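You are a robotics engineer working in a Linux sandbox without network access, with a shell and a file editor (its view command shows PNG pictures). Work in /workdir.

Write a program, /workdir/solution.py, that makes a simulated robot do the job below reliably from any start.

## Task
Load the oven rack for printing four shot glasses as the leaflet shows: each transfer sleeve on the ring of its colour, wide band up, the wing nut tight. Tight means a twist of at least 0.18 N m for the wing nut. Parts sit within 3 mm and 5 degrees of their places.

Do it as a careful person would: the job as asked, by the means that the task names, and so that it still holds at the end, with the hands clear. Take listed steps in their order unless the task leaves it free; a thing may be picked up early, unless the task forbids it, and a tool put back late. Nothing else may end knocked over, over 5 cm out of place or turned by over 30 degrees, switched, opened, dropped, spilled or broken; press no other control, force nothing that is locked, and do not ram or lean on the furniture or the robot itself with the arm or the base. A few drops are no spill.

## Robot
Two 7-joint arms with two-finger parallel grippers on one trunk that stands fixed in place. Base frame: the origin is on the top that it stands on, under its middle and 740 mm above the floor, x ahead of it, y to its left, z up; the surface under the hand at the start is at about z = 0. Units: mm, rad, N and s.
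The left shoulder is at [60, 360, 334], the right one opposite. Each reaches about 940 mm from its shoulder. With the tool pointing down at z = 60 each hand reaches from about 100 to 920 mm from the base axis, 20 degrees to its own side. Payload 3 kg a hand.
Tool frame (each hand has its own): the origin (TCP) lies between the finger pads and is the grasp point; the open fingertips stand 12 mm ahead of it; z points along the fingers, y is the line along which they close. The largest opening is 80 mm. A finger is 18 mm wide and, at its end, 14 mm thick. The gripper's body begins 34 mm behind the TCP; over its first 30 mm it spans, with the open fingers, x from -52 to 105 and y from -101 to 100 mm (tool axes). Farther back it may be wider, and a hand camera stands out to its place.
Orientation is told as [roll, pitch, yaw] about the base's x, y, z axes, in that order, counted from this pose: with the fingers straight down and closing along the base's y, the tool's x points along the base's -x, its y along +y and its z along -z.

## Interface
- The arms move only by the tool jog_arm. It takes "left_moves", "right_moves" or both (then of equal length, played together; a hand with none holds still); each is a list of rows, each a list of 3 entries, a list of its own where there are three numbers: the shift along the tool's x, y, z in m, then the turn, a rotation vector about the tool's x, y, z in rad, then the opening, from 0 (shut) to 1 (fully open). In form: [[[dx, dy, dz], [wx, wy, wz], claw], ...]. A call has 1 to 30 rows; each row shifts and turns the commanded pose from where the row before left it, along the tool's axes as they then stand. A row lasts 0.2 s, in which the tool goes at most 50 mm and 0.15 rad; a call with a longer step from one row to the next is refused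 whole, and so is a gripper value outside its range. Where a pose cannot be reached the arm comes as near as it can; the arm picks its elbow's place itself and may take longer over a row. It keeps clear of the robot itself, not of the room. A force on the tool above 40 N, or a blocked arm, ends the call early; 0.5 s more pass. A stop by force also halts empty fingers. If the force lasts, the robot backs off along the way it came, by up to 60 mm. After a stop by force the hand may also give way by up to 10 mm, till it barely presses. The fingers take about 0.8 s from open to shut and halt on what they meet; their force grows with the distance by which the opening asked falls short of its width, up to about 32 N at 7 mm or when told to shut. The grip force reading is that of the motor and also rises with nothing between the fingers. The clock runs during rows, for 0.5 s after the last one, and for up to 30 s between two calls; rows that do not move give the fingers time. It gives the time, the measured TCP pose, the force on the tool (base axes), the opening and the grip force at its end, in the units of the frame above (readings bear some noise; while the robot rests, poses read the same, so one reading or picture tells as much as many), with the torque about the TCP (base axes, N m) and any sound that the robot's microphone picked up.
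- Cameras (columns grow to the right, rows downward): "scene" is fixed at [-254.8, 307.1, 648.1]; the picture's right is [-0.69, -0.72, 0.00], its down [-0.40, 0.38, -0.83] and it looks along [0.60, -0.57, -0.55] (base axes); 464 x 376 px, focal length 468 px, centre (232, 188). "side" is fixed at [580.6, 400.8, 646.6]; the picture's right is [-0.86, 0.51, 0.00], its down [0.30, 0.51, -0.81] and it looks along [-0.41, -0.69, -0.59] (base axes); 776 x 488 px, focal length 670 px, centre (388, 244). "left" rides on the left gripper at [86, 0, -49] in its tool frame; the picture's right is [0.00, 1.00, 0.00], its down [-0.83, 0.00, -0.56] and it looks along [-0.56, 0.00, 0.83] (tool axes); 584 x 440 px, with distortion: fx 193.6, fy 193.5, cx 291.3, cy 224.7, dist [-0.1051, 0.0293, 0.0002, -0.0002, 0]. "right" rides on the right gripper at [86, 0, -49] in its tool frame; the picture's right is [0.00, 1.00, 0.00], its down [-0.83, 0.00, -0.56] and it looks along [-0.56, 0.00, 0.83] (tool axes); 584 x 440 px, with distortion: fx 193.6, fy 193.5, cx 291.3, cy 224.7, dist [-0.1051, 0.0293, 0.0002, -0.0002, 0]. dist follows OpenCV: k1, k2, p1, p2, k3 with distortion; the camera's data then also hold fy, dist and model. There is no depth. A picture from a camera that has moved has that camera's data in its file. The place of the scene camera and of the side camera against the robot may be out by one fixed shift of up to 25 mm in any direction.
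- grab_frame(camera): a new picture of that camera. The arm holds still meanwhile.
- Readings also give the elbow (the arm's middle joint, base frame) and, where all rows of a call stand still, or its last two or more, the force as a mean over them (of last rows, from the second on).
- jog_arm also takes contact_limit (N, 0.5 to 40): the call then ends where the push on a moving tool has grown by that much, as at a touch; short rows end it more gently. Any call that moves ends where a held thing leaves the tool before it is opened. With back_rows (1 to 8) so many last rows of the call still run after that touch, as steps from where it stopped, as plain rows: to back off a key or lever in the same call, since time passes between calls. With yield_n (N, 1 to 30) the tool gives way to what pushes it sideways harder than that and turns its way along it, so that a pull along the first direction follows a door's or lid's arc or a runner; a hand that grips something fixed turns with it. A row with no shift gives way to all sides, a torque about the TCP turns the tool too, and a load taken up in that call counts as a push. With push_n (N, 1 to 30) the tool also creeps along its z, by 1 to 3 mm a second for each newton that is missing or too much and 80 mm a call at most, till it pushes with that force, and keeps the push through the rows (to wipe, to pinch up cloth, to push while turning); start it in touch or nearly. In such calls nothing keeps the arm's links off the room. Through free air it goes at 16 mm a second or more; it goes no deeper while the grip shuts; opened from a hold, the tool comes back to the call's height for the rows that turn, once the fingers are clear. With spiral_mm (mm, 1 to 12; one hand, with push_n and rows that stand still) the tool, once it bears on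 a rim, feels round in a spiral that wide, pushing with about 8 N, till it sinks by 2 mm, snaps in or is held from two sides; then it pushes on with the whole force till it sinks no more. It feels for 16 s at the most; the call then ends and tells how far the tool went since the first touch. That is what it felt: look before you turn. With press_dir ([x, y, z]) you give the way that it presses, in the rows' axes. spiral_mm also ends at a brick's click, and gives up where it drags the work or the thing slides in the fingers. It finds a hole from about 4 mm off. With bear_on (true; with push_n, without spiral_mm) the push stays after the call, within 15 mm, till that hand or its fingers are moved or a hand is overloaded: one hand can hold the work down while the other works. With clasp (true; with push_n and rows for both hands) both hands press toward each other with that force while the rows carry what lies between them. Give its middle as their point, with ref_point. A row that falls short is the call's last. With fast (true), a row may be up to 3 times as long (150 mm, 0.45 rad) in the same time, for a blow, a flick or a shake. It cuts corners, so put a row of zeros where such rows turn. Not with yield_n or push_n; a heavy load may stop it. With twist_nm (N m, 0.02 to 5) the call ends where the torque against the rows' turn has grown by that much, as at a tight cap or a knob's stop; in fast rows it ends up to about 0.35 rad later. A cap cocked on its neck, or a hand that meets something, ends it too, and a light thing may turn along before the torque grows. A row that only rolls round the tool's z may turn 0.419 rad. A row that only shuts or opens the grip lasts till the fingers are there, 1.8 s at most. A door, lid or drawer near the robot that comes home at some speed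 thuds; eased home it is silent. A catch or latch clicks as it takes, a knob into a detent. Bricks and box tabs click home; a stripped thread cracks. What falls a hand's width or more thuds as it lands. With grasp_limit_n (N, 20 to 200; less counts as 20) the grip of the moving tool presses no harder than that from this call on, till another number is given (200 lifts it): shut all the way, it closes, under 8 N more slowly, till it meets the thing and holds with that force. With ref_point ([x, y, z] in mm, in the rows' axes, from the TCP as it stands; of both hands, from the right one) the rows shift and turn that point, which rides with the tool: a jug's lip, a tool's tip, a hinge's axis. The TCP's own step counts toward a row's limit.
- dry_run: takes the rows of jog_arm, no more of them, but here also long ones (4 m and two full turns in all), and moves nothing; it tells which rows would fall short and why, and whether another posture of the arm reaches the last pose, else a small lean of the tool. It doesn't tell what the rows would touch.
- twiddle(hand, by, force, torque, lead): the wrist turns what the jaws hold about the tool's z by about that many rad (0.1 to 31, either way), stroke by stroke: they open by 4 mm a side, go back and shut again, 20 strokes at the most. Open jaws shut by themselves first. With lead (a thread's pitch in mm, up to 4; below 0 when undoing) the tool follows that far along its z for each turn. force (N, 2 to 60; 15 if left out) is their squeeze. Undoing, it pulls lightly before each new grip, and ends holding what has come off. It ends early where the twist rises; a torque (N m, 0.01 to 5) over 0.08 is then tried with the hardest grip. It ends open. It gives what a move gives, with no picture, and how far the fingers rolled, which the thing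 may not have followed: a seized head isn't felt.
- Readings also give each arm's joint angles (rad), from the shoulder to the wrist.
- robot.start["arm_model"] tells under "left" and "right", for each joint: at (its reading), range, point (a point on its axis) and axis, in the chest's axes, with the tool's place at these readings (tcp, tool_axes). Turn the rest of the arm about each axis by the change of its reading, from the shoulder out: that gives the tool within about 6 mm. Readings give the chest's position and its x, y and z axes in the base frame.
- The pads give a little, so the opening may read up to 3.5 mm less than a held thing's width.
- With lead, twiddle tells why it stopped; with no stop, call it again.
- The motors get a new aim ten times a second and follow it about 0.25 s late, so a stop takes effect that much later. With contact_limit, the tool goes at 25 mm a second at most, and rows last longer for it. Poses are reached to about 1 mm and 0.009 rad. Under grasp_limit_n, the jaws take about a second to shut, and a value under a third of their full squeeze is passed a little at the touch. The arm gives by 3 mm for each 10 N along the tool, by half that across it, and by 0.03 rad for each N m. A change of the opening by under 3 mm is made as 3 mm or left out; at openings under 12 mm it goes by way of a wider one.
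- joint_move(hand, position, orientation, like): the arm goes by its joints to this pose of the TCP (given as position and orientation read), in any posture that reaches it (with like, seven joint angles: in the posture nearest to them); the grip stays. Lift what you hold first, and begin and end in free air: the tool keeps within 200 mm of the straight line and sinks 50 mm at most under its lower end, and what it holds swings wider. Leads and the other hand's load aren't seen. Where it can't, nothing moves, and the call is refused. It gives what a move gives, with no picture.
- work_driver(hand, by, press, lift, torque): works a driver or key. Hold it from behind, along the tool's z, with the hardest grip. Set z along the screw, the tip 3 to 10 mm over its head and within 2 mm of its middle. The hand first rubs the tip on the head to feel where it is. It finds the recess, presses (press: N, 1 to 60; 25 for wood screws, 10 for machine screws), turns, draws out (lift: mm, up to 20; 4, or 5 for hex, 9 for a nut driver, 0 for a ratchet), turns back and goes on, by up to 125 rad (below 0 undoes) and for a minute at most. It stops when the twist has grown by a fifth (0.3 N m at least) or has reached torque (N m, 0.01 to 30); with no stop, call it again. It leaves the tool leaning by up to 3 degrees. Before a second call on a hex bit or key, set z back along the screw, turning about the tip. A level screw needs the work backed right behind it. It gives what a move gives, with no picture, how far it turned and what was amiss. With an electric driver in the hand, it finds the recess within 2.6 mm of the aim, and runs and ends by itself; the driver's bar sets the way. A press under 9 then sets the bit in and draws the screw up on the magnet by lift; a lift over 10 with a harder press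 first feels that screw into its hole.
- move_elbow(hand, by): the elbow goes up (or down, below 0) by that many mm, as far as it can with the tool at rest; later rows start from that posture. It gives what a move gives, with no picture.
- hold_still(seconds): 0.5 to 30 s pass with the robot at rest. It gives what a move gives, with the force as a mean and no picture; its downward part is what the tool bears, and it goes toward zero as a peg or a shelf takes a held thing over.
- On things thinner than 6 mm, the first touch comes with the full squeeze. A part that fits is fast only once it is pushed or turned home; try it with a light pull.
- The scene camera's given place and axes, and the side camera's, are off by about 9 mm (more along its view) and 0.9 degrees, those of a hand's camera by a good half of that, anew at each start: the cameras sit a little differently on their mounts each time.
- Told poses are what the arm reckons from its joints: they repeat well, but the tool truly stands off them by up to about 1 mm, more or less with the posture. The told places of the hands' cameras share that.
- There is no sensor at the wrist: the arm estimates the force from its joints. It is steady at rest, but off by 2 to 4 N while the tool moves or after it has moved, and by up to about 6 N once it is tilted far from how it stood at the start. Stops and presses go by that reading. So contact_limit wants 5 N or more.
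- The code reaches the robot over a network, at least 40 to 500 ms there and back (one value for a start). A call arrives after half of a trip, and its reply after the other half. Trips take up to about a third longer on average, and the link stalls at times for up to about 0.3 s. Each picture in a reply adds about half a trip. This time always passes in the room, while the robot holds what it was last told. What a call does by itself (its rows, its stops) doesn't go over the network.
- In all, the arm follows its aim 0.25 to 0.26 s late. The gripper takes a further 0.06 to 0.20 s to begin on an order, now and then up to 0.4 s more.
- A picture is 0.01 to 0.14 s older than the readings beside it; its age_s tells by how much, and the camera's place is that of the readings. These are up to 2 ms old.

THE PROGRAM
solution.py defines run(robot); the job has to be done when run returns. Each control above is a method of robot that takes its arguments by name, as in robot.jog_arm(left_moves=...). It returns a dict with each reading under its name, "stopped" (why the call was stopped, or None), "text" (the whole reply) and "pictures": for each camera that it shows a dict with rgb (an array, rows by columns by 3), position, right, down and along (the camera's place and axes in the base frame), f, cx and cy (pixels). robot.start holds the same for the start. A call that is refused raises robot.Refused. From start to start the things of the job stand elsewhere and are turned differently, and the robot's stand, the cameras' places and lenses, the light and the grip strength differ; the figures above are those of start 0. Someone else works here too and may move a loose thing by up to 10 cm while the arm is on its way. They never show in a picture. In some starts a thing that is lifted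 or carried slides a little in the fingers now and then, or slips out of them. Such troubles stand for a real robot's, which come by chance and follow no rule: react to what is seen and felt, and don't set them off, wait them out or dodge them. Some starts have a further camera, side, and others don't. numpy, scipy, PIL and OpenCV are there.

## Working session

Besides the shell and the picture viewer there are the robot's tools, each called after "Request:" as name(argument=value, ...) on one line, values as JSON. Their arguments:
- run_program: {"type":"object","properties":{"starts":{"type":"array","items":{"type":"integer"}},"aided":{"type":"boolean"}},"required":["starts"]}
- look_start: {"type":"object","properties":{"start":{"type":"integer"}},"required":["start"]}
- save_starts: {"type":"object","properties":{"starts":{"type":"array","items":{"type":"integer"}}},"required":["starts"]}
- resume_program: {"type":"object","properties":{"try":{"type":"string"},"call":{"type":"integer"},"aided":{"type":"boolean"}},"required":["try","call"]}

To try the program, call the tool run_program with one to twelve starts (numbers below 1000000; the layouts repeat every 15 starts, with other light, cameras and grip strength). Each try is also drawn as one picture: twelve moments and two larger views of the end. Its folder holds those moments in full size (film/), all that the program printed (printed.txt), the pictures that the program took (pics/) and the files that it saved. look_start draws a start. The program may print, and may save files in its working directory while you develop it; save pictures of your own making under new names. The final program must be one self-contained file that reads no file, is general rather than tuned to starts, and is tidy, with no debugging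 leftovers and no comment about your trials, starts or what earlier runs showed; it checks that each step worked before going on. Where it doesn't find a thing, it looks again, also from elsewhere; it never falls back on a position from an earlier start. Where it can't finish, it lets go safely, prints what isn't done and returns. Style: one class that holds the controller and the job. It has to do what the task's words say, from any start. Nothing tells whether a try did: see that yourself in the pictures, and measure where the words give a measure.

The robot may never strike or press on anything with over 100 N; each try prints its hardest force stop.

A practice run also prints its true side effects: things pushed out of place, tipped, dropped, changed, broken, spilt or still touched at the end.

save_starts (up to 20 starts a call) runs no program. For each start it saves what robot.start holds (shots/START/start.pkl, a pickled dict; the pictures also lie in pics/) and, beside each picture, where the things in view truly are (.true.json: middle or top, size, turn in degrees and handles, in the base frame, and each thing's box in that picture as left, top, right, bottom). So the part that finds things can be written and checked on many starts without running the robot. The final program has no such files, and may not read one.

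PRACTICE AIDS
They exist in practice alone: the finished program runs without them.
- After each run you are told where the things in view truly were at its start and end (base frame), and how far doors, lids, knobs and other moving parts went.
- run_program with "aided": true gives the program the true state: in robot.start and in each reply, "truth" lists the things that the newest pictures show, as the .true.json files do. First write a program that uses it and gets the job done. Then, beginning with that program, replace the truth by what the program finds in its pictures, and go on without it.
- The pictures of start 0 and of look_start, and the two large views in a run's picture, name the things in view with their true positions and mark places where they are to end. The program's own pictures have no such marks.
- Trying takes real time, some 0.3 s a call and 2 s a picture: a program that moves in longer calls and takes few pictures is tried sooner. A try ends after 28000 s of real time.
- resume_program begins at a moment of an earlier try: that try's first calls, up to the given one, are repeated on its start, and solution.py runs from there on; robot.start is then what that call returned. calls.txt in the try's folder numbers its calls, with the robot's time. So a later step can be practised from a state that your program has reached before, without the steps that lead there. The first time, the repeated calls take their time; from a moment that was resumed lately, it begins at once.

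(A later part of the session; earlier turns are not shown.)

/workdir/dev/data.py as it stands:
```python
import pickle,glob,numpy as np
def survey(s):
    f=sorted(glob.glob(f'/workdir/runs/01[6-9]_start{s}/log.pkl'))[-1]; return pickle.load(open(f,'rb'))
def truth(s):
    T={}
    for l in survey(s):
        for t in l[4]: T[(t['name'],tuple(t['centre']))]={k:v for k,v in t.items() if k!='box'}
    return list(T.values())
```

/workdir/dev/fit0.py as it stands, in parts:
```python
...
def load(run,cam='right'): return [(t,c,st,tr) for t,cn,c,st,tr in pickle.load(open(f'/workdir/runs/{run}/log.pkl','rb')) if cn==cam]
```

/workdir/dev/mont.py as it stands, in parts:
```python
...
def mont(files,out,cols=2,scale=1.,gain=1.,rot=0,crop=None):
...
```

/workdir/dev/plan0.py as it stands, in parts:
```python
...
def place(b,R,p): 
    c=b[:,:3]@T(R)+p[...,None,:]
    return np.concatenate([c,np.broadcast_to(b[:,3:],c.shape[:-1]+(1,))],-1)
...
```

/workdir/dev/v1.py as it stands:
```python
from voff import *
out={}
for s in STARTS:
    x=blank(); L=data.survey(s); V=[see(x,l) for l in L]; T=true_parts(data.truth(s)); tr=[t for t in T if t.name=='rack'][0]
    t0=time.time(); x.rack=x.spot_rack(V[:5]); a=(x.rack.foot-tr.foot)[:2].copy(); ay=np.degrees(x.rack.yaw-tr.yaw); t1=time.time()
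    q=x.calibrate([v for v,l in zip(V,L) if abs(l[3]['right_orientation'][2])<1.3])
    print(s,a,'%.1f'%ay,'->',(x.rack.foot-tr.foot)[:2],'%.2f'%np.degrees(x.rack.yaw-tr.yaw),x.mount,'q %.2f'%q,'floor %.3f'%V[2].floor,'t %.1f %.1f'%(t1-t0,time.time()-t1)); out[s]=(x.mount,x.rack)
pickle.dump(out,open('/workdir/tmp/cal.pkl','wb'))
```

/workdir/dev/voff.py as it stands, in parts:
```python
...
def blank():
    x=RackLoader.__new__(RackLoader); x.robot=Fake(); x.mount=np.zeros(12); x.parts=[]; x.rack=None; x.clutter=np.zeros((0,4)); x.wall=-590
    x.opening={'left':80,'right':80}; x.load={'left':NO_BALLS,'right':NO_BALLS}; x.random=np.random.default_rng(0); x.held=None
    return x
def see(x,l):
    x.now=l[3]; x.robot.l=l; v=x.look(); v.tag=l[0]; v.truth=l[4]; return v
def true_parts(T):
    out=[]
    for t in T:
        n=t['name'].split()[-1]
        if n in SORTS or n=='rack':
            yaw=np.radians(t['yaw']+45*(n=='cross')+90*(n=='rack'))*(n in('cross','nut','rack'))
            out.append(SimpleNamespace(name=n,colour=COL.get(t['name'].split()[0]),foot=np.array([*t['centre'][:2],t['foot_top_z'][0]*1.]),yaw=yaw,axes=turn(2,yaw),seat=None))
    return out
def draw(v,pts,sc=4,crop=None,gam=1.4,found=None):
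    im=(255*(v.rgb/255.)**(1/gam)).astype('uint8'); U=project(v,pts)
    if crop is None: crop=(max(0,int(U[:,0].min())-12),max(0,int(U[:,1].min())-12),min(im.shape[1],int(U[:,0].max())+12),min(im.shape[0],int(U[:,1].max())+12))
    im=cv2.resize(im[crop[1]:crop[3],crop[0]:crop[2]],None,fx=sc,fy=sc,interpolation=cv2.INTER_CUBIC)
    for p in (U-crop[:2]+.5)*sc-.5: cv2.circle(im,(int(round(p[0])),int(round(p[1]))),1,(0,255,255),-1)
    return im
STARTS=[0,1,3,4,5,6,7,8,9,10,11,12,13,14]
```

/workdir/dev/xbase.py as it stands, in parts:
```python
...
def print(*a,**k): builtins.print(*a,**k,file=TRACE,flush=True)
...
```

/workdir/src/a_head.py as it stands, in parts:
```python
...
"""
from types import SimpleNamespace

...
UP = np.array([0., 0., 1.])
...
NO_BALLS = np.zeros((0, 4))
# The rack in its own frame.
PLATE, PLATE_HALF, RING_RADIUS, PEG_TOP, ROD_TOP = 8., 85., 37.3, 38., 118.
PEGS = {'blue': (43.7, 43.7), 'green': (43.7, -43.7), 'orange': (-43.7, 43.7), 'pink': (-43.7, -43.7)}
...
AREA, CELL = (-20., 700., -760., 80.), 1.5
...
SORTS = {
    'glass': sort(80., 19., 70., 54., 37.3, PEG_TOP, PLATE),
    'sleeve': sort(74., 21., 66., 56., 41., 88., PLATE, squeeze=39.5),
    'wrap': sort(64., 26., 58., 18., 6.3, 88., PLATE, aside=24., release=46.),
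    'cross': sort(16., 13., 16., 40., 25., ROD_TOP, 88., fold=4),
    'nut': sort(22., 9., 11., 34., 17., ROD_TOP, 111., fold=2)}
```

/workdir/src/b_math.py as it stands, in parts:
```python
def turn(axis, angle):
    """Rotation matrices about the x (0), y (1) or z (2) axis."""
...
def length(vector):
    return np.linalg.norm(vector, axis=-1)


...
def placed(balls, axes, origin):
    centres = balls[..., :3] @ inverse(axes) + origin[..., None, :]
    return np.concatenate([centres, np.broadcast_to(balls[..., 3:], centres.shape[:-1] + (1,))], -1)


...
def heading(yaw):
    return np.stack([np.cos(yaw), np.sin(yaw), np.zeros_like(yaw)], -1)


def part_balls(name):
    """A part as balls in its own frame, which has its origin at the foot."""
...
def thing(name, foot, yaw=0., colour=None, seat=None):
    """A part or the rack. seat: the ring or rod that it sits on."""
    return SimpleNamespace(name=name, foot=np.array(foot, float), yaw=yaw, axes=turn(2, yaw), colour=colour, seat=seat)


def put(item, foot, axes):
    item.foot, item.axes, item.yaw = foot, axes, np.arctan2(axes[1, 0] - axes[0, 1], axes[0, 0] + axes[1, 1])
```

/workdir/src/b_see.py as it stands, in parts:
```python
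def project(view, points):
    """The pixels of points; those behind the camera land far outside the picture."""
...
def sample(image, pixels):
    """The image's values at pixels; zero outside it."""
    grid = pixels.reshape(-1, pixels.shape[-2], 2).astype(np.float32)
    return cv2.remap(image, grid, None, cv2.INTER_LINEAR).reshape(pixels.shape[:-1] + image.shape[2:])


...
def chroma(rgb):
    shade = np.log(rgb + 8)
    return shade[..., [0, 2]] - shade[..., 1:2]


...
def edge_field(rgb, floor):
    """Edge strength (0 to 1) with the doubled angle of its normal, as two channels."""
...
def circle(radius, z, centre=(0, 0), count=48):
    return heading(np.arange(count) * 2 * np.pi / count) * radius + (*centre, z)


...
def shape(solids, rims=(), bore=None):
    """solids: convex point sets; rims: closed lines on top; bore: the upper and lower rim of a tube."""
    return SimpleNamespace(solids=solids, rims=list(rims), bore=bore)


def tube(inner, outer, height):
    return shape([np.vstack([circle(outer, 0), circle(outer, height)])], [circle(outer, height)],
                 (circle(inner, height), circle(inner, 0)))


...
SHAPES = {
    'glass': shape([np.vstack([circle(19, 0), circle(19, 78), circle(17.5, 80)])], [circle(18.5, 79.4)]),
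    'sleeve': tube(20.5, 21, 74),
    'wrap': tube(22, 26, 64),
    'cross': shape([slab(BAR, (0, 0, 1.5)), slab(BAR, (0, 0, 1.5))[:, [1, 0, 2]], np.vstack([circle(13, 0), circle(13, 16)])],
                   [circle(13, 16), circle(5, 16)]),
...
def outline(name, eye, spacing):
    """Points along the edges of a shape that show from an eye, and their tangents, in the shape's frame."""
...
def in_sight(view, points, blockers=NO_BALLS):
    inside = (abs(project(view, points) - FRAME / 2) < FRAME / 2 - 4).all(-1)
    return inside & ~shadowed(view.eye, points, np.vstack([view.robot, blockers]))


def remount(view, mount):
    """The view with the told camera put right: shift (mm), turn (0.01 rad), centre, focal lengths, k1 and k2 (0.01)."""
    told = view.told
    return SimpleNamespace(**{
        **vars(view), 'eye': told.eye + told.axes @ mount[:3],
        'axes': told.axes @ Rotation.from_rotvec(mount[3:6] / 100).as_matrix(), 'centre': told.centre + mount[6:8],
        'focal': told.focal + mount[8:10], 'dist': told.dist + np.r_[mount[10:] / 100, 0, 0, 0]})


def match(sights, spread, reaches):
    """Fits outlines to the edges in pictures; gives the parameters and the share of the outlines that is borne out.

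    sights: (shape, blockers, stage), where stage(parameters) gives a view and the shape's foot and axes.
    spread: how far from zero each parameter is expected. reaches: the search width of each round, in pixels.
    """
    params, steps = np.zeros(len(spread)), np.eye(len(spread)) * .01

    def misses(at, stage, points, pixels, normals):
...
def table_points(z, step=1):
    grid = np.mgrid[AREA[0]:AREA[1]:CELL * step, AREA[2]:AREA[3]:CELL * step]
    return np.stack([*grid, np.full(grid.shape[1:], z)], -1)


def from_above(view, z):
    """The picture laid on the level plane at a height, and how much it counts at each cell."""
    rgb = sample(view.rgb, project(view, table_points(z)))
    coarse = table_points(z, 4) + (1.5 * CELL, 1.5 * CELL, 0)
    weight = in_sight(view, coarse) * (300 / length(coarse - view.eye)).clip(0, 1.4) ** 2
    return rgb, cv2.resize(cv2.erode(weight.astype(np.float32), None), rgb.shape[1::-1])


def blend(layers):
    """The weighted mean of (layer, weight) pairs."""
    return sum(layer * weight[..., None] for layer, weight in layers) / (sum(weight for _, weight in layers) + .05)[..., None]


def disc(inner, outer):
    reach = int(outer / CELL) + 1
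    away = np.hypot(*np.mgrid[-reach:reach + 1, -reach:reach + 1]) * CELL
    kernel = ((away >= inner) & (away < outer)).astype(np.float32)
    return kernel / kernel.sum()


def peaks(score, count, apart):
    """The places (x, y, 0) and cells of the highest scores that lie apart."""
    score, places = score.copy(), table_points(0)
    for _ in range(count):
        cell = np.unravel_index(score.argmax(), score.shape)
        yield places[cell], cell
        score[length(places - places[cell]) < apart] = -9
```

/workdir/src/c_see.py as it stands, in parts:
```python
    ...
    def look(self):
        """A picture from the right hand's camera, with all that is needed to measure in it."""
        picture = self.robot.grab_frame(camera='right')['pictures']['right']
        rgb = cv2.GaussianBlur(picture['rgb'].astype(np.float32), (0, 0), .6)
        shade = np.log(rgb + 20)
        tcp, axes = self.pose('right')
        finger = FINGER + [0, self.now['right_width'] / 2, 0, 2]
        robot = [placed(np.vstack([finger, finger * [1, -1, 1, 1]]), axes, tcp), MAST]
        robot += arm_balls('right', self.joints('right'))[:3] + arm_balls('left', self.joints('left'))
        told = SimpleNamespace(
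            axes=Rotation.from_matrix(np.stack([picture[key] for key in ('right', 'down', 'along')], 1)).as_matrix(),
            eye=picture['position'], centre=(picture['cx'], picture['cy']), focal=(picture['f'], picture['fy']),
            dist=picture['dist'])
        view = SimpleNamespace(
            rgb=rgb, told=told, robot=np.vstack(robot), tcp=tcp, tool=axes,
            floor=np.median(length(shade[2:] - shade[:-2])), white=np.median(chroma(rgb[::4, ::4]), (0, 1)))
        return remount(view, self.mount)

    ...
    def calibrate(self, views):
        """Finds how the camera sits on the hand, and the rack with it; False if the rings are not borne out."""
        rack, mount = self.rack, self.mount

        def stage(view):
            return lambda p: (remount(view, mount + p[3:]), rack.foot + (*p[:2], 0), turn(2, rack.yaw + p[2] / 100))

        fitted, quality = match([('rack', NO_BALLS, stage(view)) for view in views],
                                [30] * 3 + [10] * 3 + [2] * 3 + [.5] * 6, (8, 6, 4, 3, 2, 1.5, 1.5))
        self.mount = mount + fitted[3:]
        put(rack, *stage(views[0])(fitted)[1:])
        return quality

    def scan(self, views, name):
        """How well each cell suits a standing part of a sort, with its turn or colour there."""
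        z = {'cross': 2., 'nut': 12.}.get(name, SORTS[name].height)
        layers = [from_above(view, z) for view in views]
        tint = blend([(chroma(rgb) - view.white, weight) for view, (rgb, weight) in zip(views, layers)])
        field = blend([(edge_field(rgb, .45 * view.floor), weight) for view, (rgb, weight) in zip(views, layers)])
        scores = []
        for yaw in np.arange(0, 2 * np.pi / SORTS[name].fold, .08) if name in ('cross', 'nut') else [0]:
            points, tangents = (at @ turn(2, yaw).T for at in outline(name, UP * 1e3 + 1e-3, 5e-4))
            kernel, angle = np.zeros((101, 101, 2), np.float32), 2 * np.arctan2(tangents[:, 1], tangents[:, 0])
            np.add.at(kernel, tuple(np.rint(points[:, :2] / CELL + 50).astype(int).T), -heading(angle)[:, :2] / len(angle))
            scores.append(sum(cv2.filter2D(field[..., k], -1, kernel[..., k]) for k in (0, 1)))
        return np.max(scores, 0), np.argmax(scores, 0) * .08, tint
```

View /workdir/tmp/m.png

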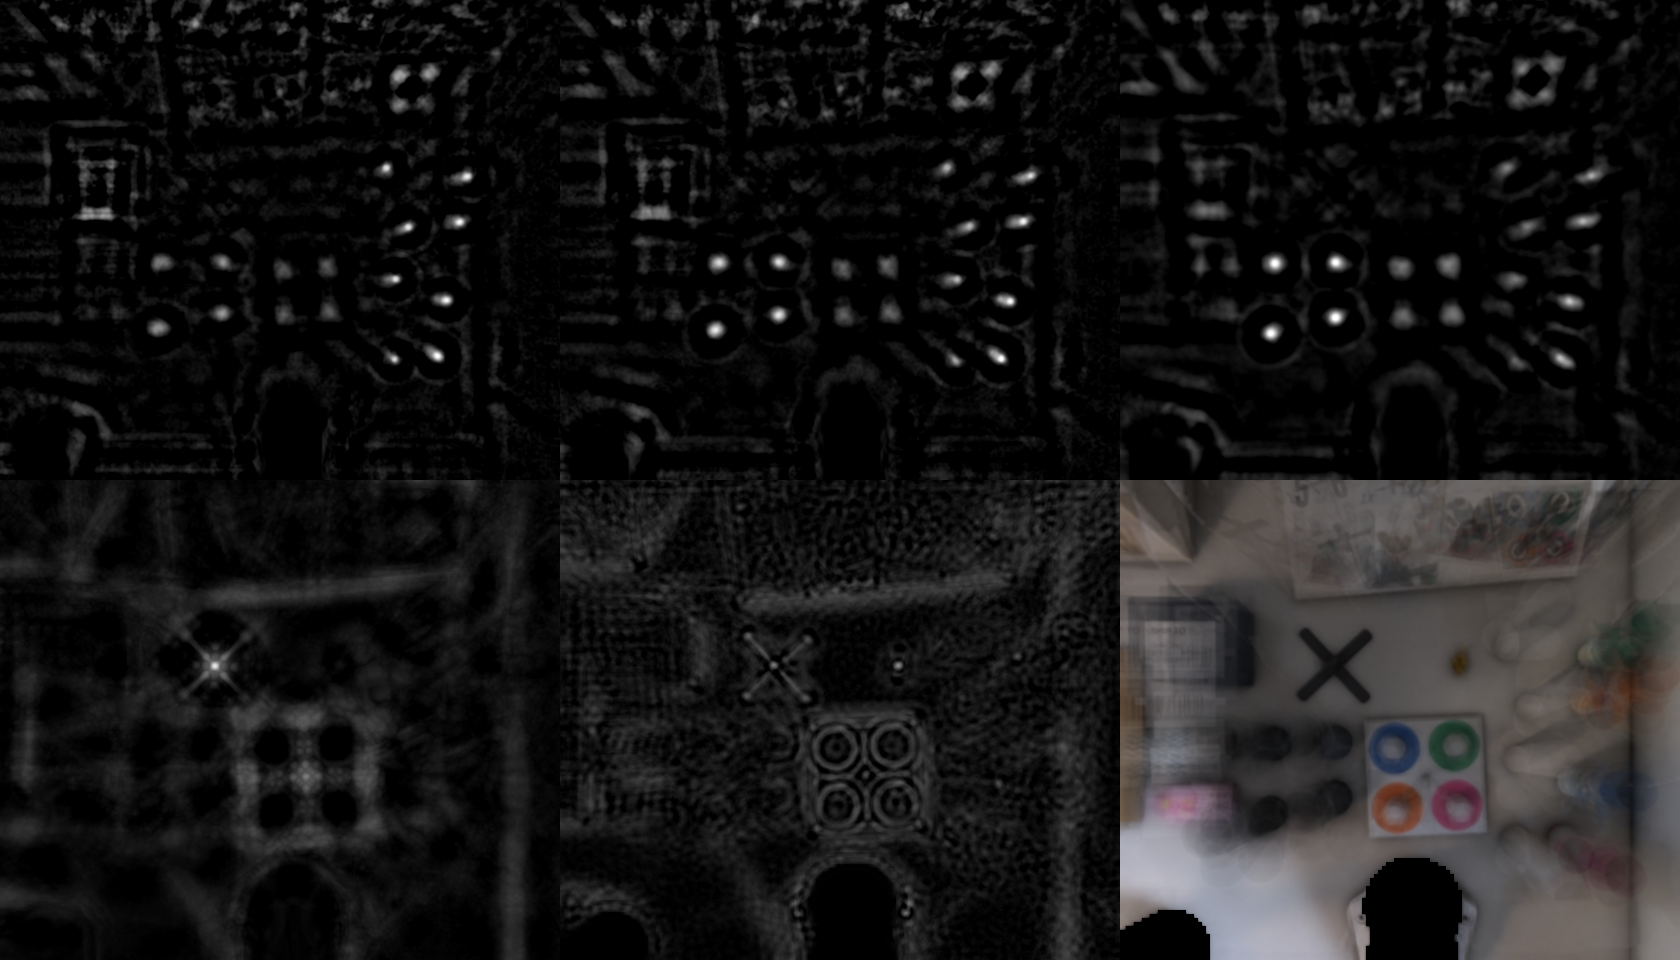

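```bash
cd /workdir/dev; cat > v4.py <<'E'
from voff import *
cal=pickle.load(open('/workdir/tmp/cal.pkl','rb'))
res={}; ims=[]
for s in STARTS[:8]:
    x=blank(); x.mount,x.rack=cal[s]; L=data.survey(s); V=[see(x,l) for l in L if abs(l[3]['right_orientation'][2])<1.3]; T=true_parts(data.truth(s))
    for t in T:
        if t.name=='rack': continue
        B=np.vstack([placed(part_balls(o.name),o.axes,o.foot) for o in T if o is not t and o.name!='rack'])
        W=sorted(V,key=lambda v:length(v.eye-t.foot))[:9]
        def stage(v): return lambda p:(v,t.foot+(*p[:2],0),turn(2,t.yaw+p[2]/30)*[1+p[3]/100,1+p[3]/100,1+p[4]/100])
        p,q=match([(t.name,B,stage(v)) for v in W],[5,5,5,5,5],(3,2,1.5,1.5)); res.setdefault(t.name,[]).append([*p,q])
        if s==0 and len(res[t.name])==1:
            for v in W[:4]:
                _,f,A=stage(v)(p*[1,1,1,0,0]); P=f+outline(t.name,(v.eye-f)@A,.01)[0]@A.T; im=draw(v,P,8 if t.name=='nut' else 3 if t.name=='cross' else 4); ims.append(im)
for k,r in res.items(): print(k,np.mean(r,0),np.std(r,0),np.min(r,0)[-1])
mont(ims,'/workdir/tmp/m.png',4)
E
python v4.py
```

```text
glass [ 0.31 -0.19 -0.26 -0.36  2.74  0.63] [0.5  0.78 2.54 0.88 0.91 0.06] 0.4775953681311444
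sleeve [ 0.38 -0.47  0.31 -3.6   3.38  0.6 ] [0.75 0.91 1.69 1.   1.17 0.04] 0.5111760903475994
wrap [ 0.29  0.24  0.8  -0.04  2.09  0.68] [0.66 0.76 2.16 0.35 0.71 0.05] 0.58062698532987
cross [ 1.51  0.46 -0.08  0.62  8.53  0.66] [0.72 0.63 0.19 0.34 2.69 0.08] 0.5359109591124517
nut [ 1.05  0.06 -0.53 -0.05  2.02  0.69] [0.4  0.95 0.55 0.76 2.98 0.02] 0.6663780031219108
```

View /workdir/tmp/m.png

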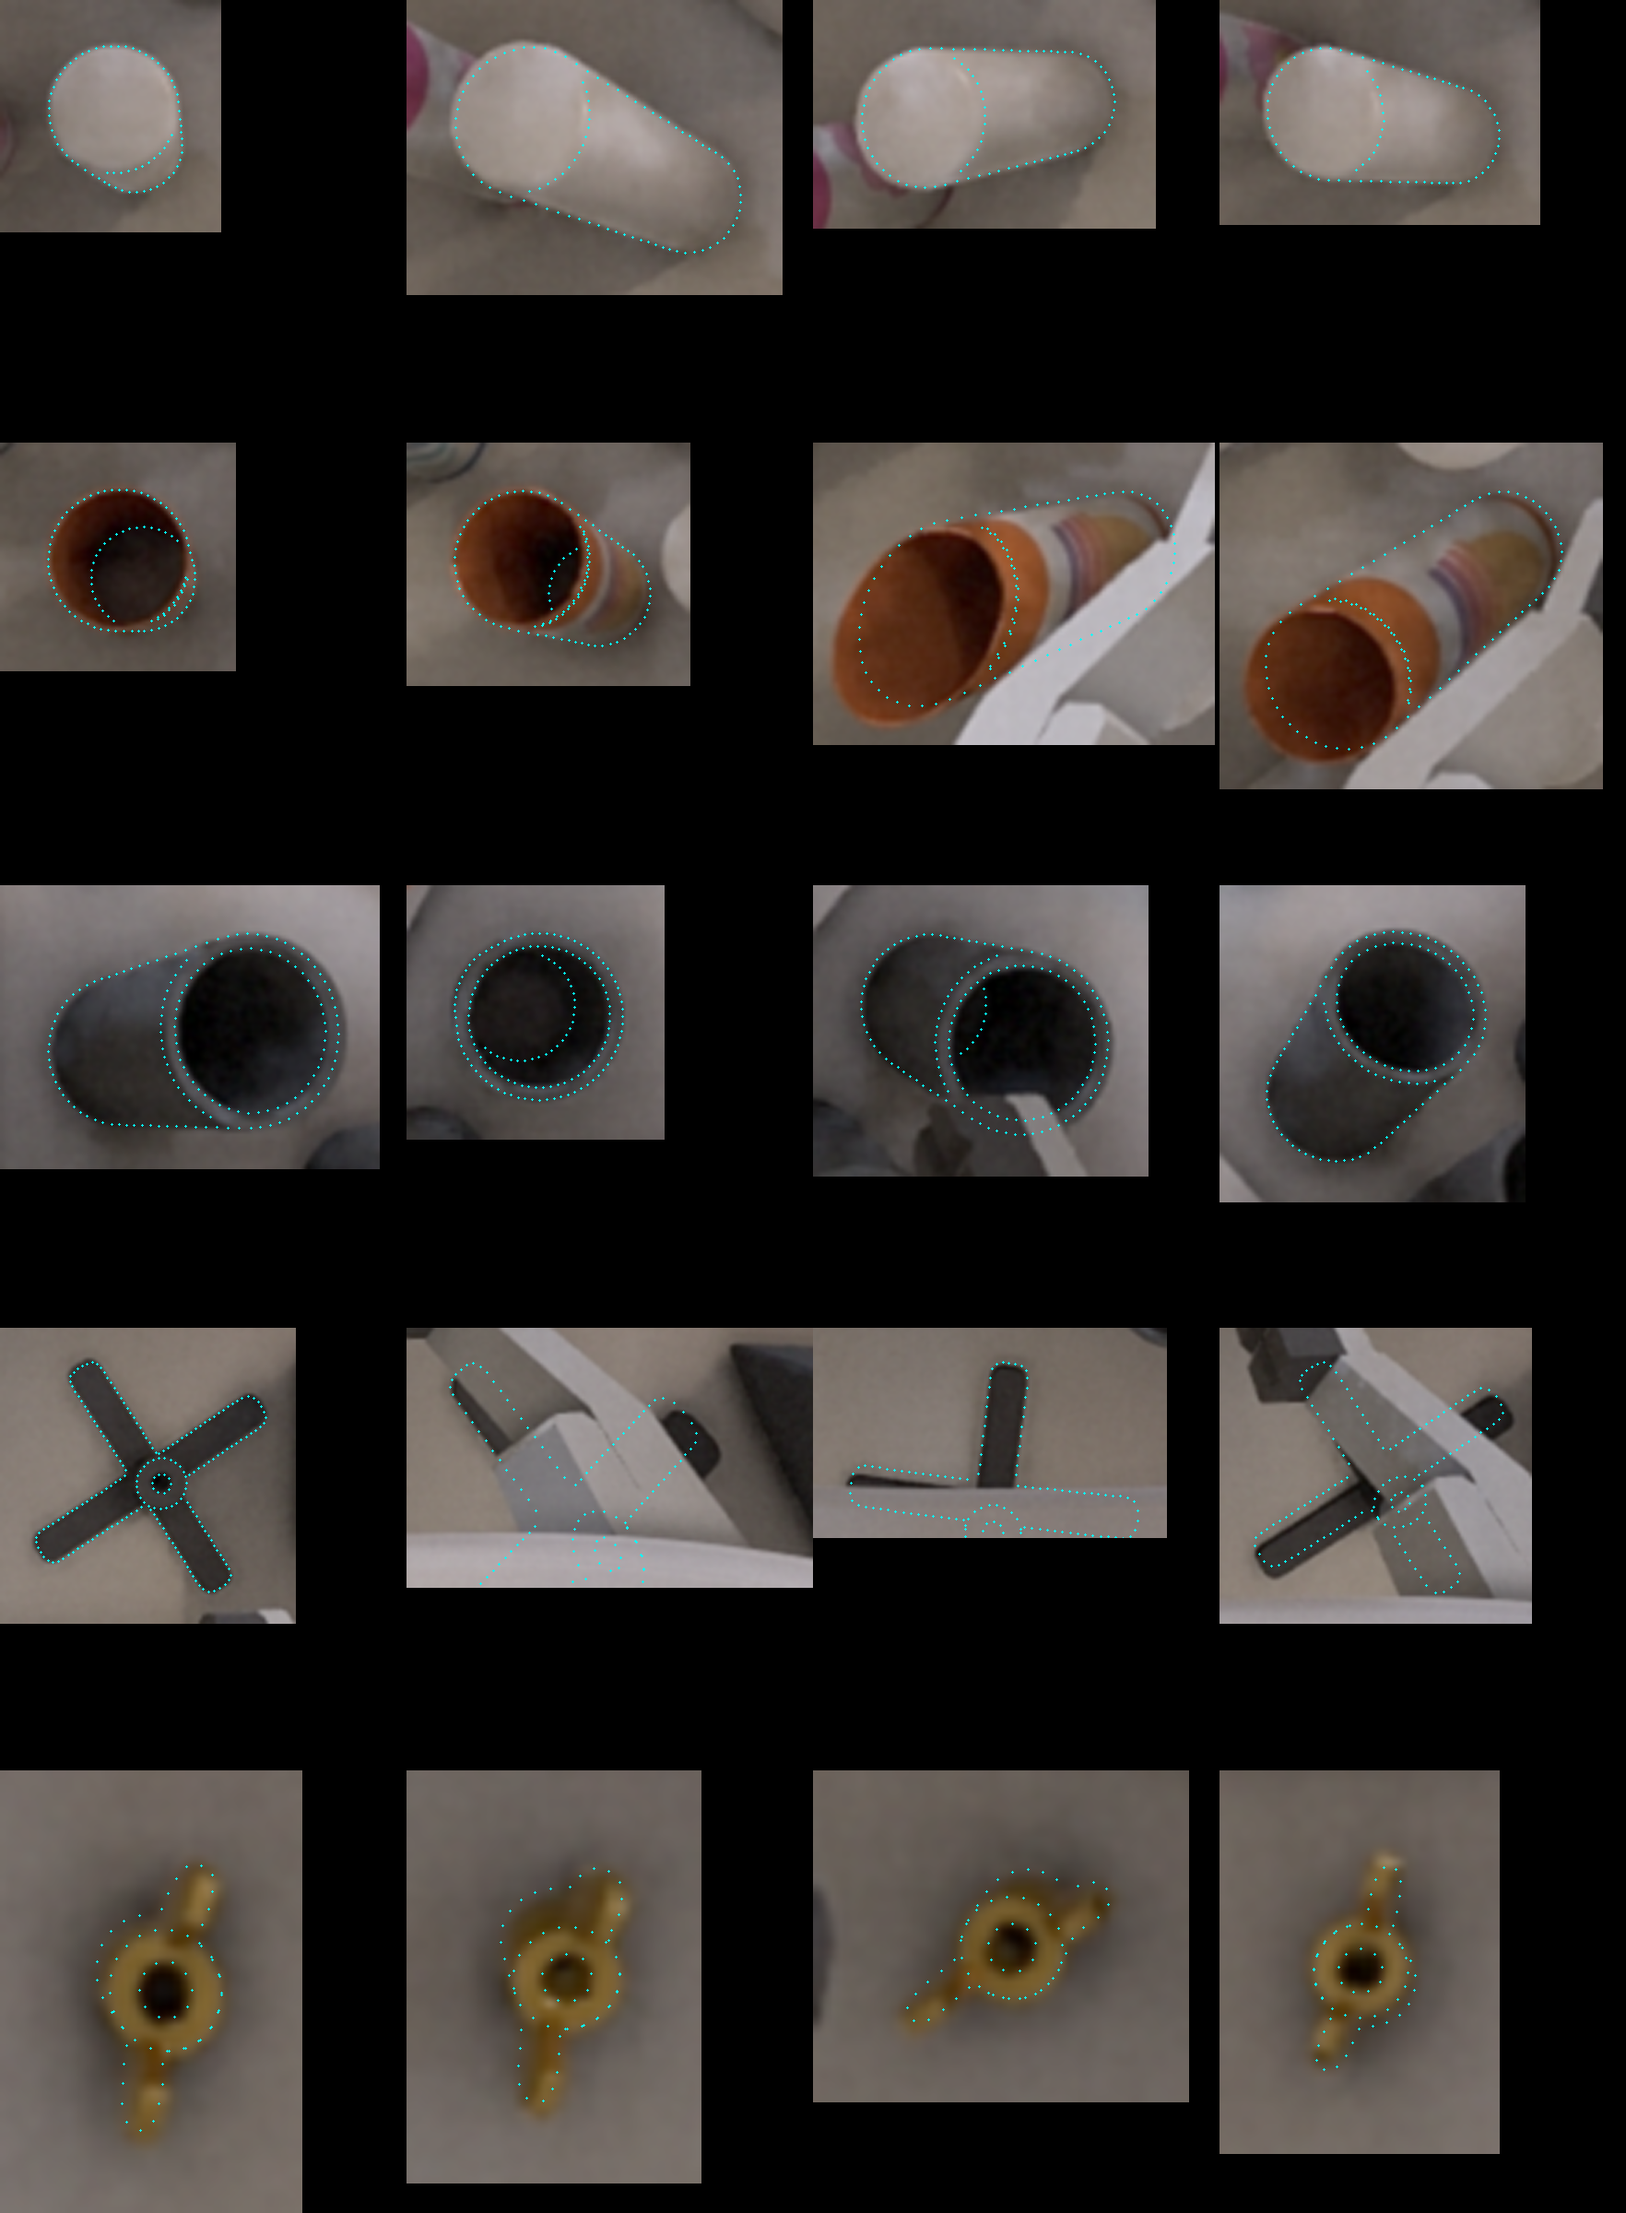

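```bash
cd /workdir/dev; cat > v5.py <<'E'
from voff import *
cal=pickle.load(open('/workdir/tmp/cal.pkl','rb'))
out=[]; cal2={}
for s in STARTS[:7]:
    x=blank(); mount,rack=cal[s]; mount=mount*np.r_[np.ones(6),np.zeros(6)]; L=data.survey(s); V=[see(x,l) for l in L if abs(l[3]['right_orientation'][2])<1.3]; T=true_parts(data.truth(s))
    T=[rack]+[t for t in T if t.name!='rack']; sights=[]; names=['rack']+list(SORTS); t0=time.time()
    for i,t in enumerate(T):
        B=np.vstack([placed(part_balls(o.name),o.axes,o.foot) for o in T if o is not t and o.name!='rack'])
        def stage(v,t=t,i=i):
            k=names.index(t.name)
            def f(p):
                a=p[28+3*i:31+3*i]; r,h=p[12+2*k:14+2*k]; w=remount(v,mount+p[:12]); w.dist=w.dist+np.r_[0,0,p[24:27]/100]
                return w,t.foot+(*a[:2],h*(k==0)),turn(2,t.yaw+a[2]/30)*[1+r/100,1+r/100,1+h/100*(k>0)]
            return f
        sights+=[(t.name,B,stage(v)) for v in V]
    p,q=match(sights,[10]*3+[2]*3+[2]*6+[3,5, 3,3, 3,3, 3,3, 3,10, 3,10]+[.3,.3,.3,1]+[5]*3*len(T),(5,4,3,2,1.5,1.5))
    E=p[28:].reshape(-1,3)[1:,:2]
    print(s,mount[:6]+p[:6],'lens',p[6:12],p[24:27],'dims',p[12:24],'q %.2f'%q,'err',E.mean(0),E.std(0),'%.0fs'%(time.time()-t0),flush=True); out.append(p[:27])
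print(np.mean(out,0)[6:],np.std(out,0)[6:],sep='\n')
E
python v5.py
```

```text
0 [-3.39 -8.27 -0.12 -0.14 -0.64  0.54] lens [-0.6  -0.16 -0.23 -0.21  0.   -0.02] [ 0.   -0.01  0.  ] dims [ -1.39   0.2   -0.56  -0.48  -3.97   0.7    0.35  -0.55   0.39  -0.9   -0.19 -13.46] q 0.83 err [-0.12 -0.34] [0.34 0.35] 10s
1 [ 0.28  3.83  5.91 -0.21  0.4   0.  ] lens [-0.31 -0.39 -0.04 -0.12 -0.08  0.04] [-0.01  0.02 -0.01] dims [ -1.41   0.17   0.24  -0.47  -3.81   1.01   0.37  -0.6    0.13  -1.99   0.02 -13.97] q 0.81 err [-0.42  0.13] [0.35 0.19] 9s
3 [-5.23  2.34  7.15  0.03  0.66 -1.16] lens [-0.38 -0.47 -0.39 -0.25  0.09 -0.05] [0.02 0.04 0.01] dims [ -1.61   0.5   -0.07  -0.29  -4.12   1.12  -0.1   -0.65  -0.17  -2.71  -0.17 -12.78] q 0.79 err [-0.27 -0.64] [0.41 0.4 ] 9s
4 [ 4.07  2.21 -0.62 -0.09  0.43 -0.63] lens [-0.5  -0.14  0.   -0.14 -0.07  0.06] [-0.01  0.01 -0.  ] dims [ -1.62   0.38  -1.05  -0.    -4.2    0.56  -0.02  -0.97  -0.21  -2.04   0.25 -12.61] q 0.78 err [-0.05  1.41] [0.23 0.34] 9s
5 [1.44 1.   1.6  0.27 1.49 0.28] lens [-0.68 -0.34  0.01 -0.16 -0.26  0.19] [-0.    0.03 -0.04] dims [ -1.35   0.05  -0.46  -0.49  -3.42   0.64   0.42  -0.85   0.31  -3.6    1.87 -15.56] q 0.83 err [-0.13 -0.37] [0.34 0.33] 9s
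6 [ 4.34 -1.77  7.73 -0.2   0.71 -0.05] lens [-0.68 -0.9  -0.17 -0.1  -0.02  0.  ] [0.03 0.05 0.01] dims [ -1.49   0.42   0.07   0.44  -4.63   1.53   0.11  -0.73  -0.37  -3.77  -0.37 -11.78] q 0.76 err [ 0.6  -0.18] [0.45 0.39] 9s
7 [ 3.69 -0.45  1.94 -0.16 -0.22 -0.44] lens [ 0.34 -0.1   0.24  0.25 -0.17  0.16] [-0.05 -0.05 -0.04] dims [-1.75  0.86 -0.89  0.81 -3.85  1.4   0.04 -0.88  0.05  1.7   0.96 -9.07] q 0.79 err [ 0.42 -0.87] [0.4  0.33] 10s
[ -0.4   -0.36  -0.08  -0.1   -0.07   0.06  -1.52   0.37  -0.39  -0.07  -4.     1.     0.17  -0.75   0.02  -1.9    0.34 -12.74  -0.     0.01  -0.01]
[0.33 0.26 0.19 0.15 0.11 0.08 0.14 0.25 0.45 0.48 0.35 0.35 0.2  0.15 0.26 1.73 0.74 1.86 0.02 0.03 0.02]
```

```bash
cd /workdir; python - <<'E'
s=open('src/b_see.py').read()
a=s.index('def remount'); b=s.index('def match')
s=s[:a]+'''def remount(view, mount):
    """The view from where the camera truly sits: shifted (mm) and turned (0.01 rad) off its told place."""
    eye, axes = view.told
    return SimpleNamespace(**{**vars(view), 'eye': eye + axes @ mount[:3],
                              'axes': axes @ Rotation.from_rotvec(mount[3:] / 100).as_matrix()})


'''+s[b:]
s=s.replace("tube(20.5, 21, 74)","tube(19.9, 20.4, 74)")
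open('src/b_see.py','w').write(s)
s=open('src/c_see.py').read()
a=s.index("        told = SimpleNamespace"); b=s.index("        return remount(view, self.mount)")
s=s[:a]+'''        told = Rotation.from_matrix(np.stack([picture[key] for key in ('right', 'down', 'along')], 1)).as_matrix()
        view = SimpleNamespace(
            rgb=rgb, told=(picture['position'], told), focal=(picture['f'], picture['fy']), dist=picture['dist'],
            centre=(picture['cx'] - .5, picture['cy'] - .5), robot=np.vstack(robot), tcp=tcp, tool=axes,
            floor=np.median(length(shade[2:] - shade[:-2])), white=np.median(chroma(rgb[::4, ::4]), (0, 1)))
'''+s[b:]
s=s.replace("[2] * 3 + [.5] * 6,","[2] * 3,")
open('src/c_see.py','w').write(s)
E
sed -i 's/x.mount=np.zeros(12)/x.mount=np.zeros(6)/' dev/voff.py; sed -i 's/43\.7/43./g; s/8., 85., 37.3/8., 85., 36.8/' src/a_head.py; cd dev; python v1.py | cut -c1-150; cat > v6.py <<'E'
from voff import *
import voff
cal=pickle.load(open('/workdir/tmp/cal.pkl','rb'))
SHAPES['ring']=shape([],[circle(RING_RADIUS,PLATE)])
out=[]
for s in STARTS[:8]:
    x=blank(); mount,rack=cal[s]; L=data.survey(s); V=[see(x,l) for l in L if abs(l[3]['right_orientation'][2])<1.3]
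    def stage(v,peg):
        def f(p):
            A=turn(2,rack.yaw+p[8]/100); return remount(v,mount+p[:6]),rack.foot+(*p[6:8],p[9])+A@(*(np.sign(peg)*(43+p[10:12])),0),A*[1+p[12]/36.8,1+p[12]/36.8,1]
        return f
    p,q=match([('ring',NO_BALLS,stage(v,peg)) for v in V for peg in PEGS.values()],[10]*3+[2]*3+[5]*3+[.01,3,3,3],(2,1.5,1.5))
    print(s,p,q)
E
python v6.py
```

```text
0 [7.  4.5] 0.0 -> [-0.03 -0.06] -0.12 [-3.42 -8.38 -0.17  0.   -0.57  0.54] q 0.94 floor 0.027 t 3.0 0.3
1 [-5. -2.] 0.0 -> [-0.07  0.27] 0.47 [ 0.23  3.89  6.01 -0.14  0.31  0.  ] q 0.95 floor 0.021 t 2.9 0.2
3 [-6.5  1.5] 0.0 -> [-0.32 -0.35] -0.12 [-5.28  2.35  6.92  0.04  0.61 -1.18] q 0.93 floor 0.031 t 2.9 0.3
4 [-2.5 -4.5] 0.0 -> [0.05 1.23] -0.20 [ 4.08  2.18 -0.44  0.06  0.43 -0.6 ] q 0.91 floor 0.022 t 2.9 0.2
5 [  0.5 -10. ] -1.0 -> [ 0.1 -1. ] -0.34 [1.75 1.27 1.61 0.44 1.43 0.3 ] q 0.94 floor 0.020 t 3.0 0.3
6 [-2. -9.] 1.0 -> [ 0.59 -0.22] 0.15 [ 4.89 -1.37  7.78 -0.25  0.59 -0.07] q 0.89 floor 0.027 t 3.0 0.3
7 [-0.5 -2.5] -1.0 -> [ 0.34 -1.55] -0.39 [ 3.82 -0.44  2.64 -0.11 -0.65 -0.47] q 0.90 floor 0.020 t 3.1 0.2
8 [ 0.  -6.5] -1.0 -> [ 0.33 -0.15] 0.09 [ 3.87 -0.59 -5.55 -0.2   1.02 -1.14] q 0.93 floor 0.020 t 2.9 0.2
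9 [-7.5 -7. ] 0.0 -> [-0.31  0.44] 0.30 [ 3.69  4.89  4.58 -0.29  0.47  0.04] q 0.92 floor 0.027 t 2.9 0.3
10 [-8.5  1.5] 0.0 -> [-0.11 -0.39] -0.07 [-4.12  3.91  4.45 -0.57  0.33  0.14] q 0.90 floor 0.024 t 3.1 0.2
11 [-7.   0.5] -1.0 -> [ 0.38 -0.21] -0.11 [-1.41  6.87 -4.65 -0.38  0.32 -0.27] q 0.95 floor 0.020 t 3.0 0.2
12 [6.  4.5] 1.0 -> [-0.16  0.52] 0.21 [-3.88 -3.07 -3.75  0.62  0.11  0.55] q 0.93 floor 0.022 t 3.1 0.3
13 [-1.  6.] 1.0 -> [0.57 0.6 ] 0.31 [-4.32  2.56  4.76  0.58 -0.33 -0.05] q 0.92 floor 0.027 t 2.8 0.2
14 [-8.  -0.5] -1.0 -> [0.35 0.77] -0.23 [-1.4   5.53  7.29 -0.21  0.27  0.48] q 0.93 floor 0.030 t 2.8 0.2
0 [ 0.01 -0.03 -0.18 -0.03 -0.   -0.    0.03 -0.    0.    0.    0.01  0.02  0.1 ] 0.9455114894585941
1 [-0.06  0.   -0.12 -0.01  0.02  0.    0.01  0.   -0.    0.    0.04  0.04  0.05] 0.9449014215703222
3 [ 0.03 -0.    0.05  0.   -0.01  0.   -0.    0.    0.    0.   -0.03 -0.   -0.02] 0.9303513264439373
4 [ 0.07  0.02  0.17  0.02 -0.02 -0.   -0.01  0.01  0.    0.   -0.04 -0.05 -0.06] 0.912078096666394
5 [-0.08 -0.03 -0.21 -0.03  0.02  0.    0.04 -0.02 -0.   -0.    0.02  0.02  0.1 ] 0.9410404901743553
6 [-0.06  0.01 -0.04 -0.    0.01  0.   -0.   -0.01 -0.01  0.    0.07  0.04 -0.04] 0.8943020164436073
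7 [-0.01  0.03  0.29  0.04 -0.01 -0.   -0.03 -0.03 -0.    0.   -0.1  -0.06 -0.06] 0.9026338385538205
8 [ 0.02  0.    0.01  0.   -0.01 -0.   -0.    0.   -0.    0.    0.03  0.05 -0.06] 0.9287416037581853
```

```bash
cd /workdir; python - <<'E'
s=open('src/c_see.py').read()
a=s.index("    def scan(")
s=s[:a]+'''    def blockers(self, *left_out):
        """The balls of all known parts that may hide something."""
        return np.vstack([NO_BALLS] + [placed(part_balls(part.name), part.axes, part.foot) for part in self.parts
                                       if not any(part is other for other in left_out)])

    def refit(self, item, views, reaches=(4, 2.5, 1.5)):
        """A copy of a standing thing, moved to where the pictures show it, with the quality of the fit."""
        def stage(view):
            return lambda p: (view, item.foot + (*p[:2], 0), turn(2, p[2] / 50) @ item.axes)

        blockers, found = self.blockers(item), copy(item)
        views = sorted((view for view in views if in_sight(view, item.foot[None] + 10 * UP)[0]),
                       key=lambda view: length(view.eye - item.foot))[:8]
        spread = (8, 8, 8 if item.name in ('rack', 'cross', 'nut') else .001)
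        fitted, found.quality = match([(item.name, blockers, stage(view)) for view in views], spread, reaches)
        put(found, *stage(None)(fitted)[1:])
        return found

    def candidates(self, views, name, count):
        """The places where a part of a sort most likely stands on the table, by its rim and its colour."""
        layers = [from_above(view, {'cross': 2., 'nut': 12.}.get(name, SORTS[name].height)) for view in views]
        field = blend([(edge_field(rgb, .6 * view.floor), weight) for view, (rgb, weight) in zip(views, layers)])
        inside = cv2.filter2D(blend([(np.dstack([chroma(rgb) - view.white, rgb.mean(2) / view.grey]), weight)
                                     for view, (rgb, weight) in zip(views, layers)]).astype(np.float32),
                              -1, disc(0, .8 * SORTS[name].radius))
        yaws, scores = np.arange(0, 2 * np.pi / SORTS[name].fold, .08) if name in ('cross', 'nut') else [0.], []
        for yaw in yaws:
            points, tangents = (at @ turn(2, yaw).T for at in outline(name, UP * 1e3 + 1e-3, 5e-4))
            kernel, angle = np.zeros((101, 101, 2), np.float32), 2 * np.arctan2(tangents[:, 1], tangents[:, 0])
            np.add.at(kernel, tuple(np.rint(points[:, :2] / CELL + 50).astype(int).T), -heading(angle)[:, :2] / len(angle))
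            scores.append(sum(cv2.filter2D(field[..., k], -1, kernel[..., k]) for k in (0, 1)))
        return np.max(scores, 0), np.array(yaws)[np.argmax(scores, 0)], inside
'''
s=s.replace("tcp=tcp, tool=axes,\n","tcp=tcp, tool=axes, grey=np.median(rgb[::4, ::4]),\n")
open('src/c_see.py','w').write(s)
s=open('src/a_head.py').read()
s=s.replace("from types import","from copy import copy\nfrom types import")
open('src/a_head.py','w').write(s)
E
cd dev; cat > v3.py <<'E'
from voff import *
cal=pickle.load(open('/workdir/tmp/cal.pkl','rb'))
rows={}
for s in STARTS:
    x=blank(); x.mount,x.rack=cal[s]; L=data.survey(s); V=[see(x,l) for l in L if abs(l[3]['right_orientation'][2])<1.3]; T=true_parts(data.truth(s))
    for name in SORTS:
        sc,yaw,inside=x.candidates(V,name,0); tr=[t for t in T if t.name==name]; o=[]
        for foot,cell in peaks(sc,len(tr)+7,25):
            f=x.refit(thing(name,foot,yaw[cell]),V); t=min(T,key=lambda t:length(t.foot[:2]-f.foot[:2])); d=length(t.foot[:2]-f.foot[:2])
            k=(name,(t.name+(t.colour or '')*(name=='sleeve')) if d<10 else 'none'); rows.setdefault(k,[]).append([sc[cell],f.quality,*inside[cell],d if d<10 else 0])
for k in sorted(rows): r=np.array(rows[k]); print(k,len(r),'min',r.min(0),'med',np.median(r,0),'max',r.max(0))
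E
python v3.py
```

```text
('cross', 'cross') 14 min [ 0.76  0.69 -0.05  0.03  0.17  0.08] med [ 0.78  0.87 -0.02  0.06  0.21  0.94] max [ 0.81  0.91 -0.    0.1   0.3   1.56]
('cross', 'none') 84 min [ 0.25  0.15 -0.05 -0.04  0.24  0.  ] med [ 0.29  0.24 -0.01  0.03  0.84  0.  ] max [0.36 0.38 0.04 0.11 1.71 0.  ]
('cross', 'rack') 14 min [ 0.4   0.19 -0.05  0.03  0.8   0.46] med [ 0.42  0.21 -0.03  0.05  0.9   1.08] max [ 0.45  0.23 -0.02  0.11  1.02  1.5 ]
('glass', 'glass') 56 min [ 0.66  0.51 -0.06 -0.07  1.02  0.14] med [ 0.79  0.69  0.01 -0.01  1.32  0.78] max [0.91 0.78 0.04 0.07 1.52 1.87]
('glass', 'none') 42 min [ 0.44  0.15 -0.13 -0.19  0.14  0.  ] med [ 0.56  0.32 -0.05  0.03  0.42  0.  ] max [0.73 0.41 0.3  0.18 1.23 0.  ]
('glass', 'sleeve') 56 min [ 0.71  0.28 -0.53 -0.46  0.09  0.3 ] med [0.86 0.41 0.14 0.04 0.16 3.28] max [0.93 0.54 1.01 0.5  0.32 8.81]
('nut', 'cross') 14 min [ 0.41  0.29 -0.04  0.03  0.17  0.4 ] med [ 0.45  0.34 -0.02  0.06  0.21  5.61] max [0.49 0.37 0.   0.09 0.26 7.69]
('nut', 'none') 81 min [ 0.25  0.21 -0.61 -0.56  0.23  0.  ] med [0.29 0.29 0.01 0.01 0.8  0.  ] max [0.38 0.44 0.7  0.46 1.97 0.  ]
('nut', 'nut') 14 min [ 0.44  0.53  0.24 -0.88  0.36  0.3 ] med [ 0.47  0.65  0.25 -0.83  0.43  0.89] max [ 0.51  0.7   0.28 -0.75  0.45  1.8 ]
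('nut', 'rack') 3 min [ 0.27  0.23 -0.03  0.02  0.72  2.58] med [ 0.28  0.24 -0.01  0.03  0.77  3.2 ] max [ 0.29  0.27 -0.01  0.04  0.82  3.96]
('sleeve', 'glass') 52 min [ 0.61  0.25 -0.06 -0.07  1.07  1.3 ] med [ 0.7   0.35  0.01 -0.01  1.31  2.43] max [0.79 0.41 0.04 0.07 1.5  4.76]
('sleeve', 'none') 11 min [ 0.58  0.28 -0.13 -0.08  0.13  0.  ] med [ 0.68  0.31 -0.08  0.09  0.19  0.  ] max [ 0.75  0.4  -0.05  0.16  0.41  0.  ]
('sleeve', 'sleeveblue') 14 min [ 0.9   0.58 -0.4   0.41  0.08  0.19] med [ 0.93  0.63 -0.35  0.47  0.12  0.75] max [ 0.95  0.74 -0.26  0.51  0.24  2.32]
('sleeve', 'sleevegreen') 14 min [ 0.83  0.56 -0.55 -0.29  0.1   0.39] med [ 0.92  0.65 -0.51 -0.25  0.15  0.86] max [ 0.95  0.7  -0.4  -0.21  0.23  1.77]
('sleeve', 'sleeveorange') 14 min [ 0.89  0.56  0.57 -0.48  0.13  0.33] med [ 0.92  0.63  0.7  -0.42  0.25  0.99] max [ 0.95  0.7   0.73 -0.21  0.31  1.77]
('sleeve', 'sleevepink') 14 min [0.92 0.58 0.69 0.27 0.11 0.45] med [0.94 0.65 0.78 0.33 0.15 0.83] max [0.96 0.73 1.02 0.46 0.19 2.38]
('sleeve', 'wrap') 35 min [ 0.59  0.27 -0.09 -0.01  0.09  5.57] med [ 0.65  0.32 -0.05  0.05  0.14  7.88] max [ 0.77  0.36 -0.01  0.12  0.42  9.87]
('wrap', 'glass') 12 min [ 0.42  0.18 -0.   -0.04  1.03  0.07] med [ 0.45  0.22  0.01 -0.02  1.23  1.74] max [0.48 0.25 0.03 0.   1.44 3.3 ]
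('wrap', 'none') 31 min [ 0.41  0.18 -0.52 -0.27  0.24  0.  ] med [ 0.45  0.31 -0.09 -0.    0.46  0.  ] max [0.63 0.4  0.3  0.19 1.16 0.  ]
('wrap', 'sleeve') 55 min [ 0.54  0.23 -0.63 -0.54  0.14  0.28] med [0.66 0.3  0.56 0.29 0.27 1.5 ] max [0.81 0.37 0.91 0.49 0.4  5.07]
('wrap', 'wrap') 56 min [ 0.87  0.6  -0.11 -0.01  0.07  0.18] med [ 0.92  0.74 -0.05  0.05  0.1   0.78] max [ 0.95  0.84 -0.01  0.16  0.37  3.64]
```

```bash
cd /workdir/dev; cat > v7.py <<'E'
from voff import *
import off
cal=pickle.load(open('/workdir/tmp/cal.pkl','rb'))
def sweep(V):
    levels=np.arange(0,320,4.); vol=[]; F=[]
    for v in V:
        sh=np.log(v.rgb.mean(2)+20); F.append(sh)
    P=table_points(0,2)+(0,0,0)
    for z in levels:
        tot=sq=W=W2=0
        for v,sh in zip(V,F):
            if v.eye[2]-z<90: continue
            coarse=table_points(z,8)+(3*CELL,3*CELL,0)
            pix=cv2.resize(project(v,coarse).astype(np.float32),P.shape[1::-1],interpolation=cv2.INTER_CUBIC)
            w=cv2.resize(cv2.erode(in_sight(v,coarse).astype(np.float32),None),P.shape[1::-1])
            im=sample(cv2.GaussianBlur(sh,(0,0),min(250/(v.eye[2]-z),2)),pix); g=np.dstack([cv2.Sobel(im,5,a,1-a,scale=1/8) for a in(0,1)])
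            g*=(w/np.sqrt((g*g).sum(2)+(.6*v.floor)**2))[...,None]
            tot=tot+g; sq=sq+(g*g).sum(2); W=W+w; W2=W2+w*w
        vol.append(cv2.GaussianBlur(((tot*tot).sum(2)-sq)/(W*W-W2+3),(0,0),1.3))
    vol=np.array(vol); return vol.max(0),levels[vol.argmax(0)]
ims=[]
for s in map(int,sys.argv[1:]):
    x=blank(); x.mount,x.rack=cal[s]; L=data.survey(s); V=[see(x,l) for l in L if abs(l[3]['right_orientation'][2])<1.3][:11]
    t0=time.time(); sc,z=sweep(V); print(time.time()-t0)
    col=cv2.applyColorMap((z/320*255).astype('uint8'),cv2.COLORMAP_TURBO)[...,::-1]
    ims+=[(col*(sc>th)[...,None])[::-1,::-1].copy() for th in(.3,.42)]
mont(ims,'/workdir/tmp/m.png',4,1.7)
E
python v7.py 0 3 11 14
```

```text
5.713028430938721
3.648829936981201
3.76651930809021
3.742680788040161
```

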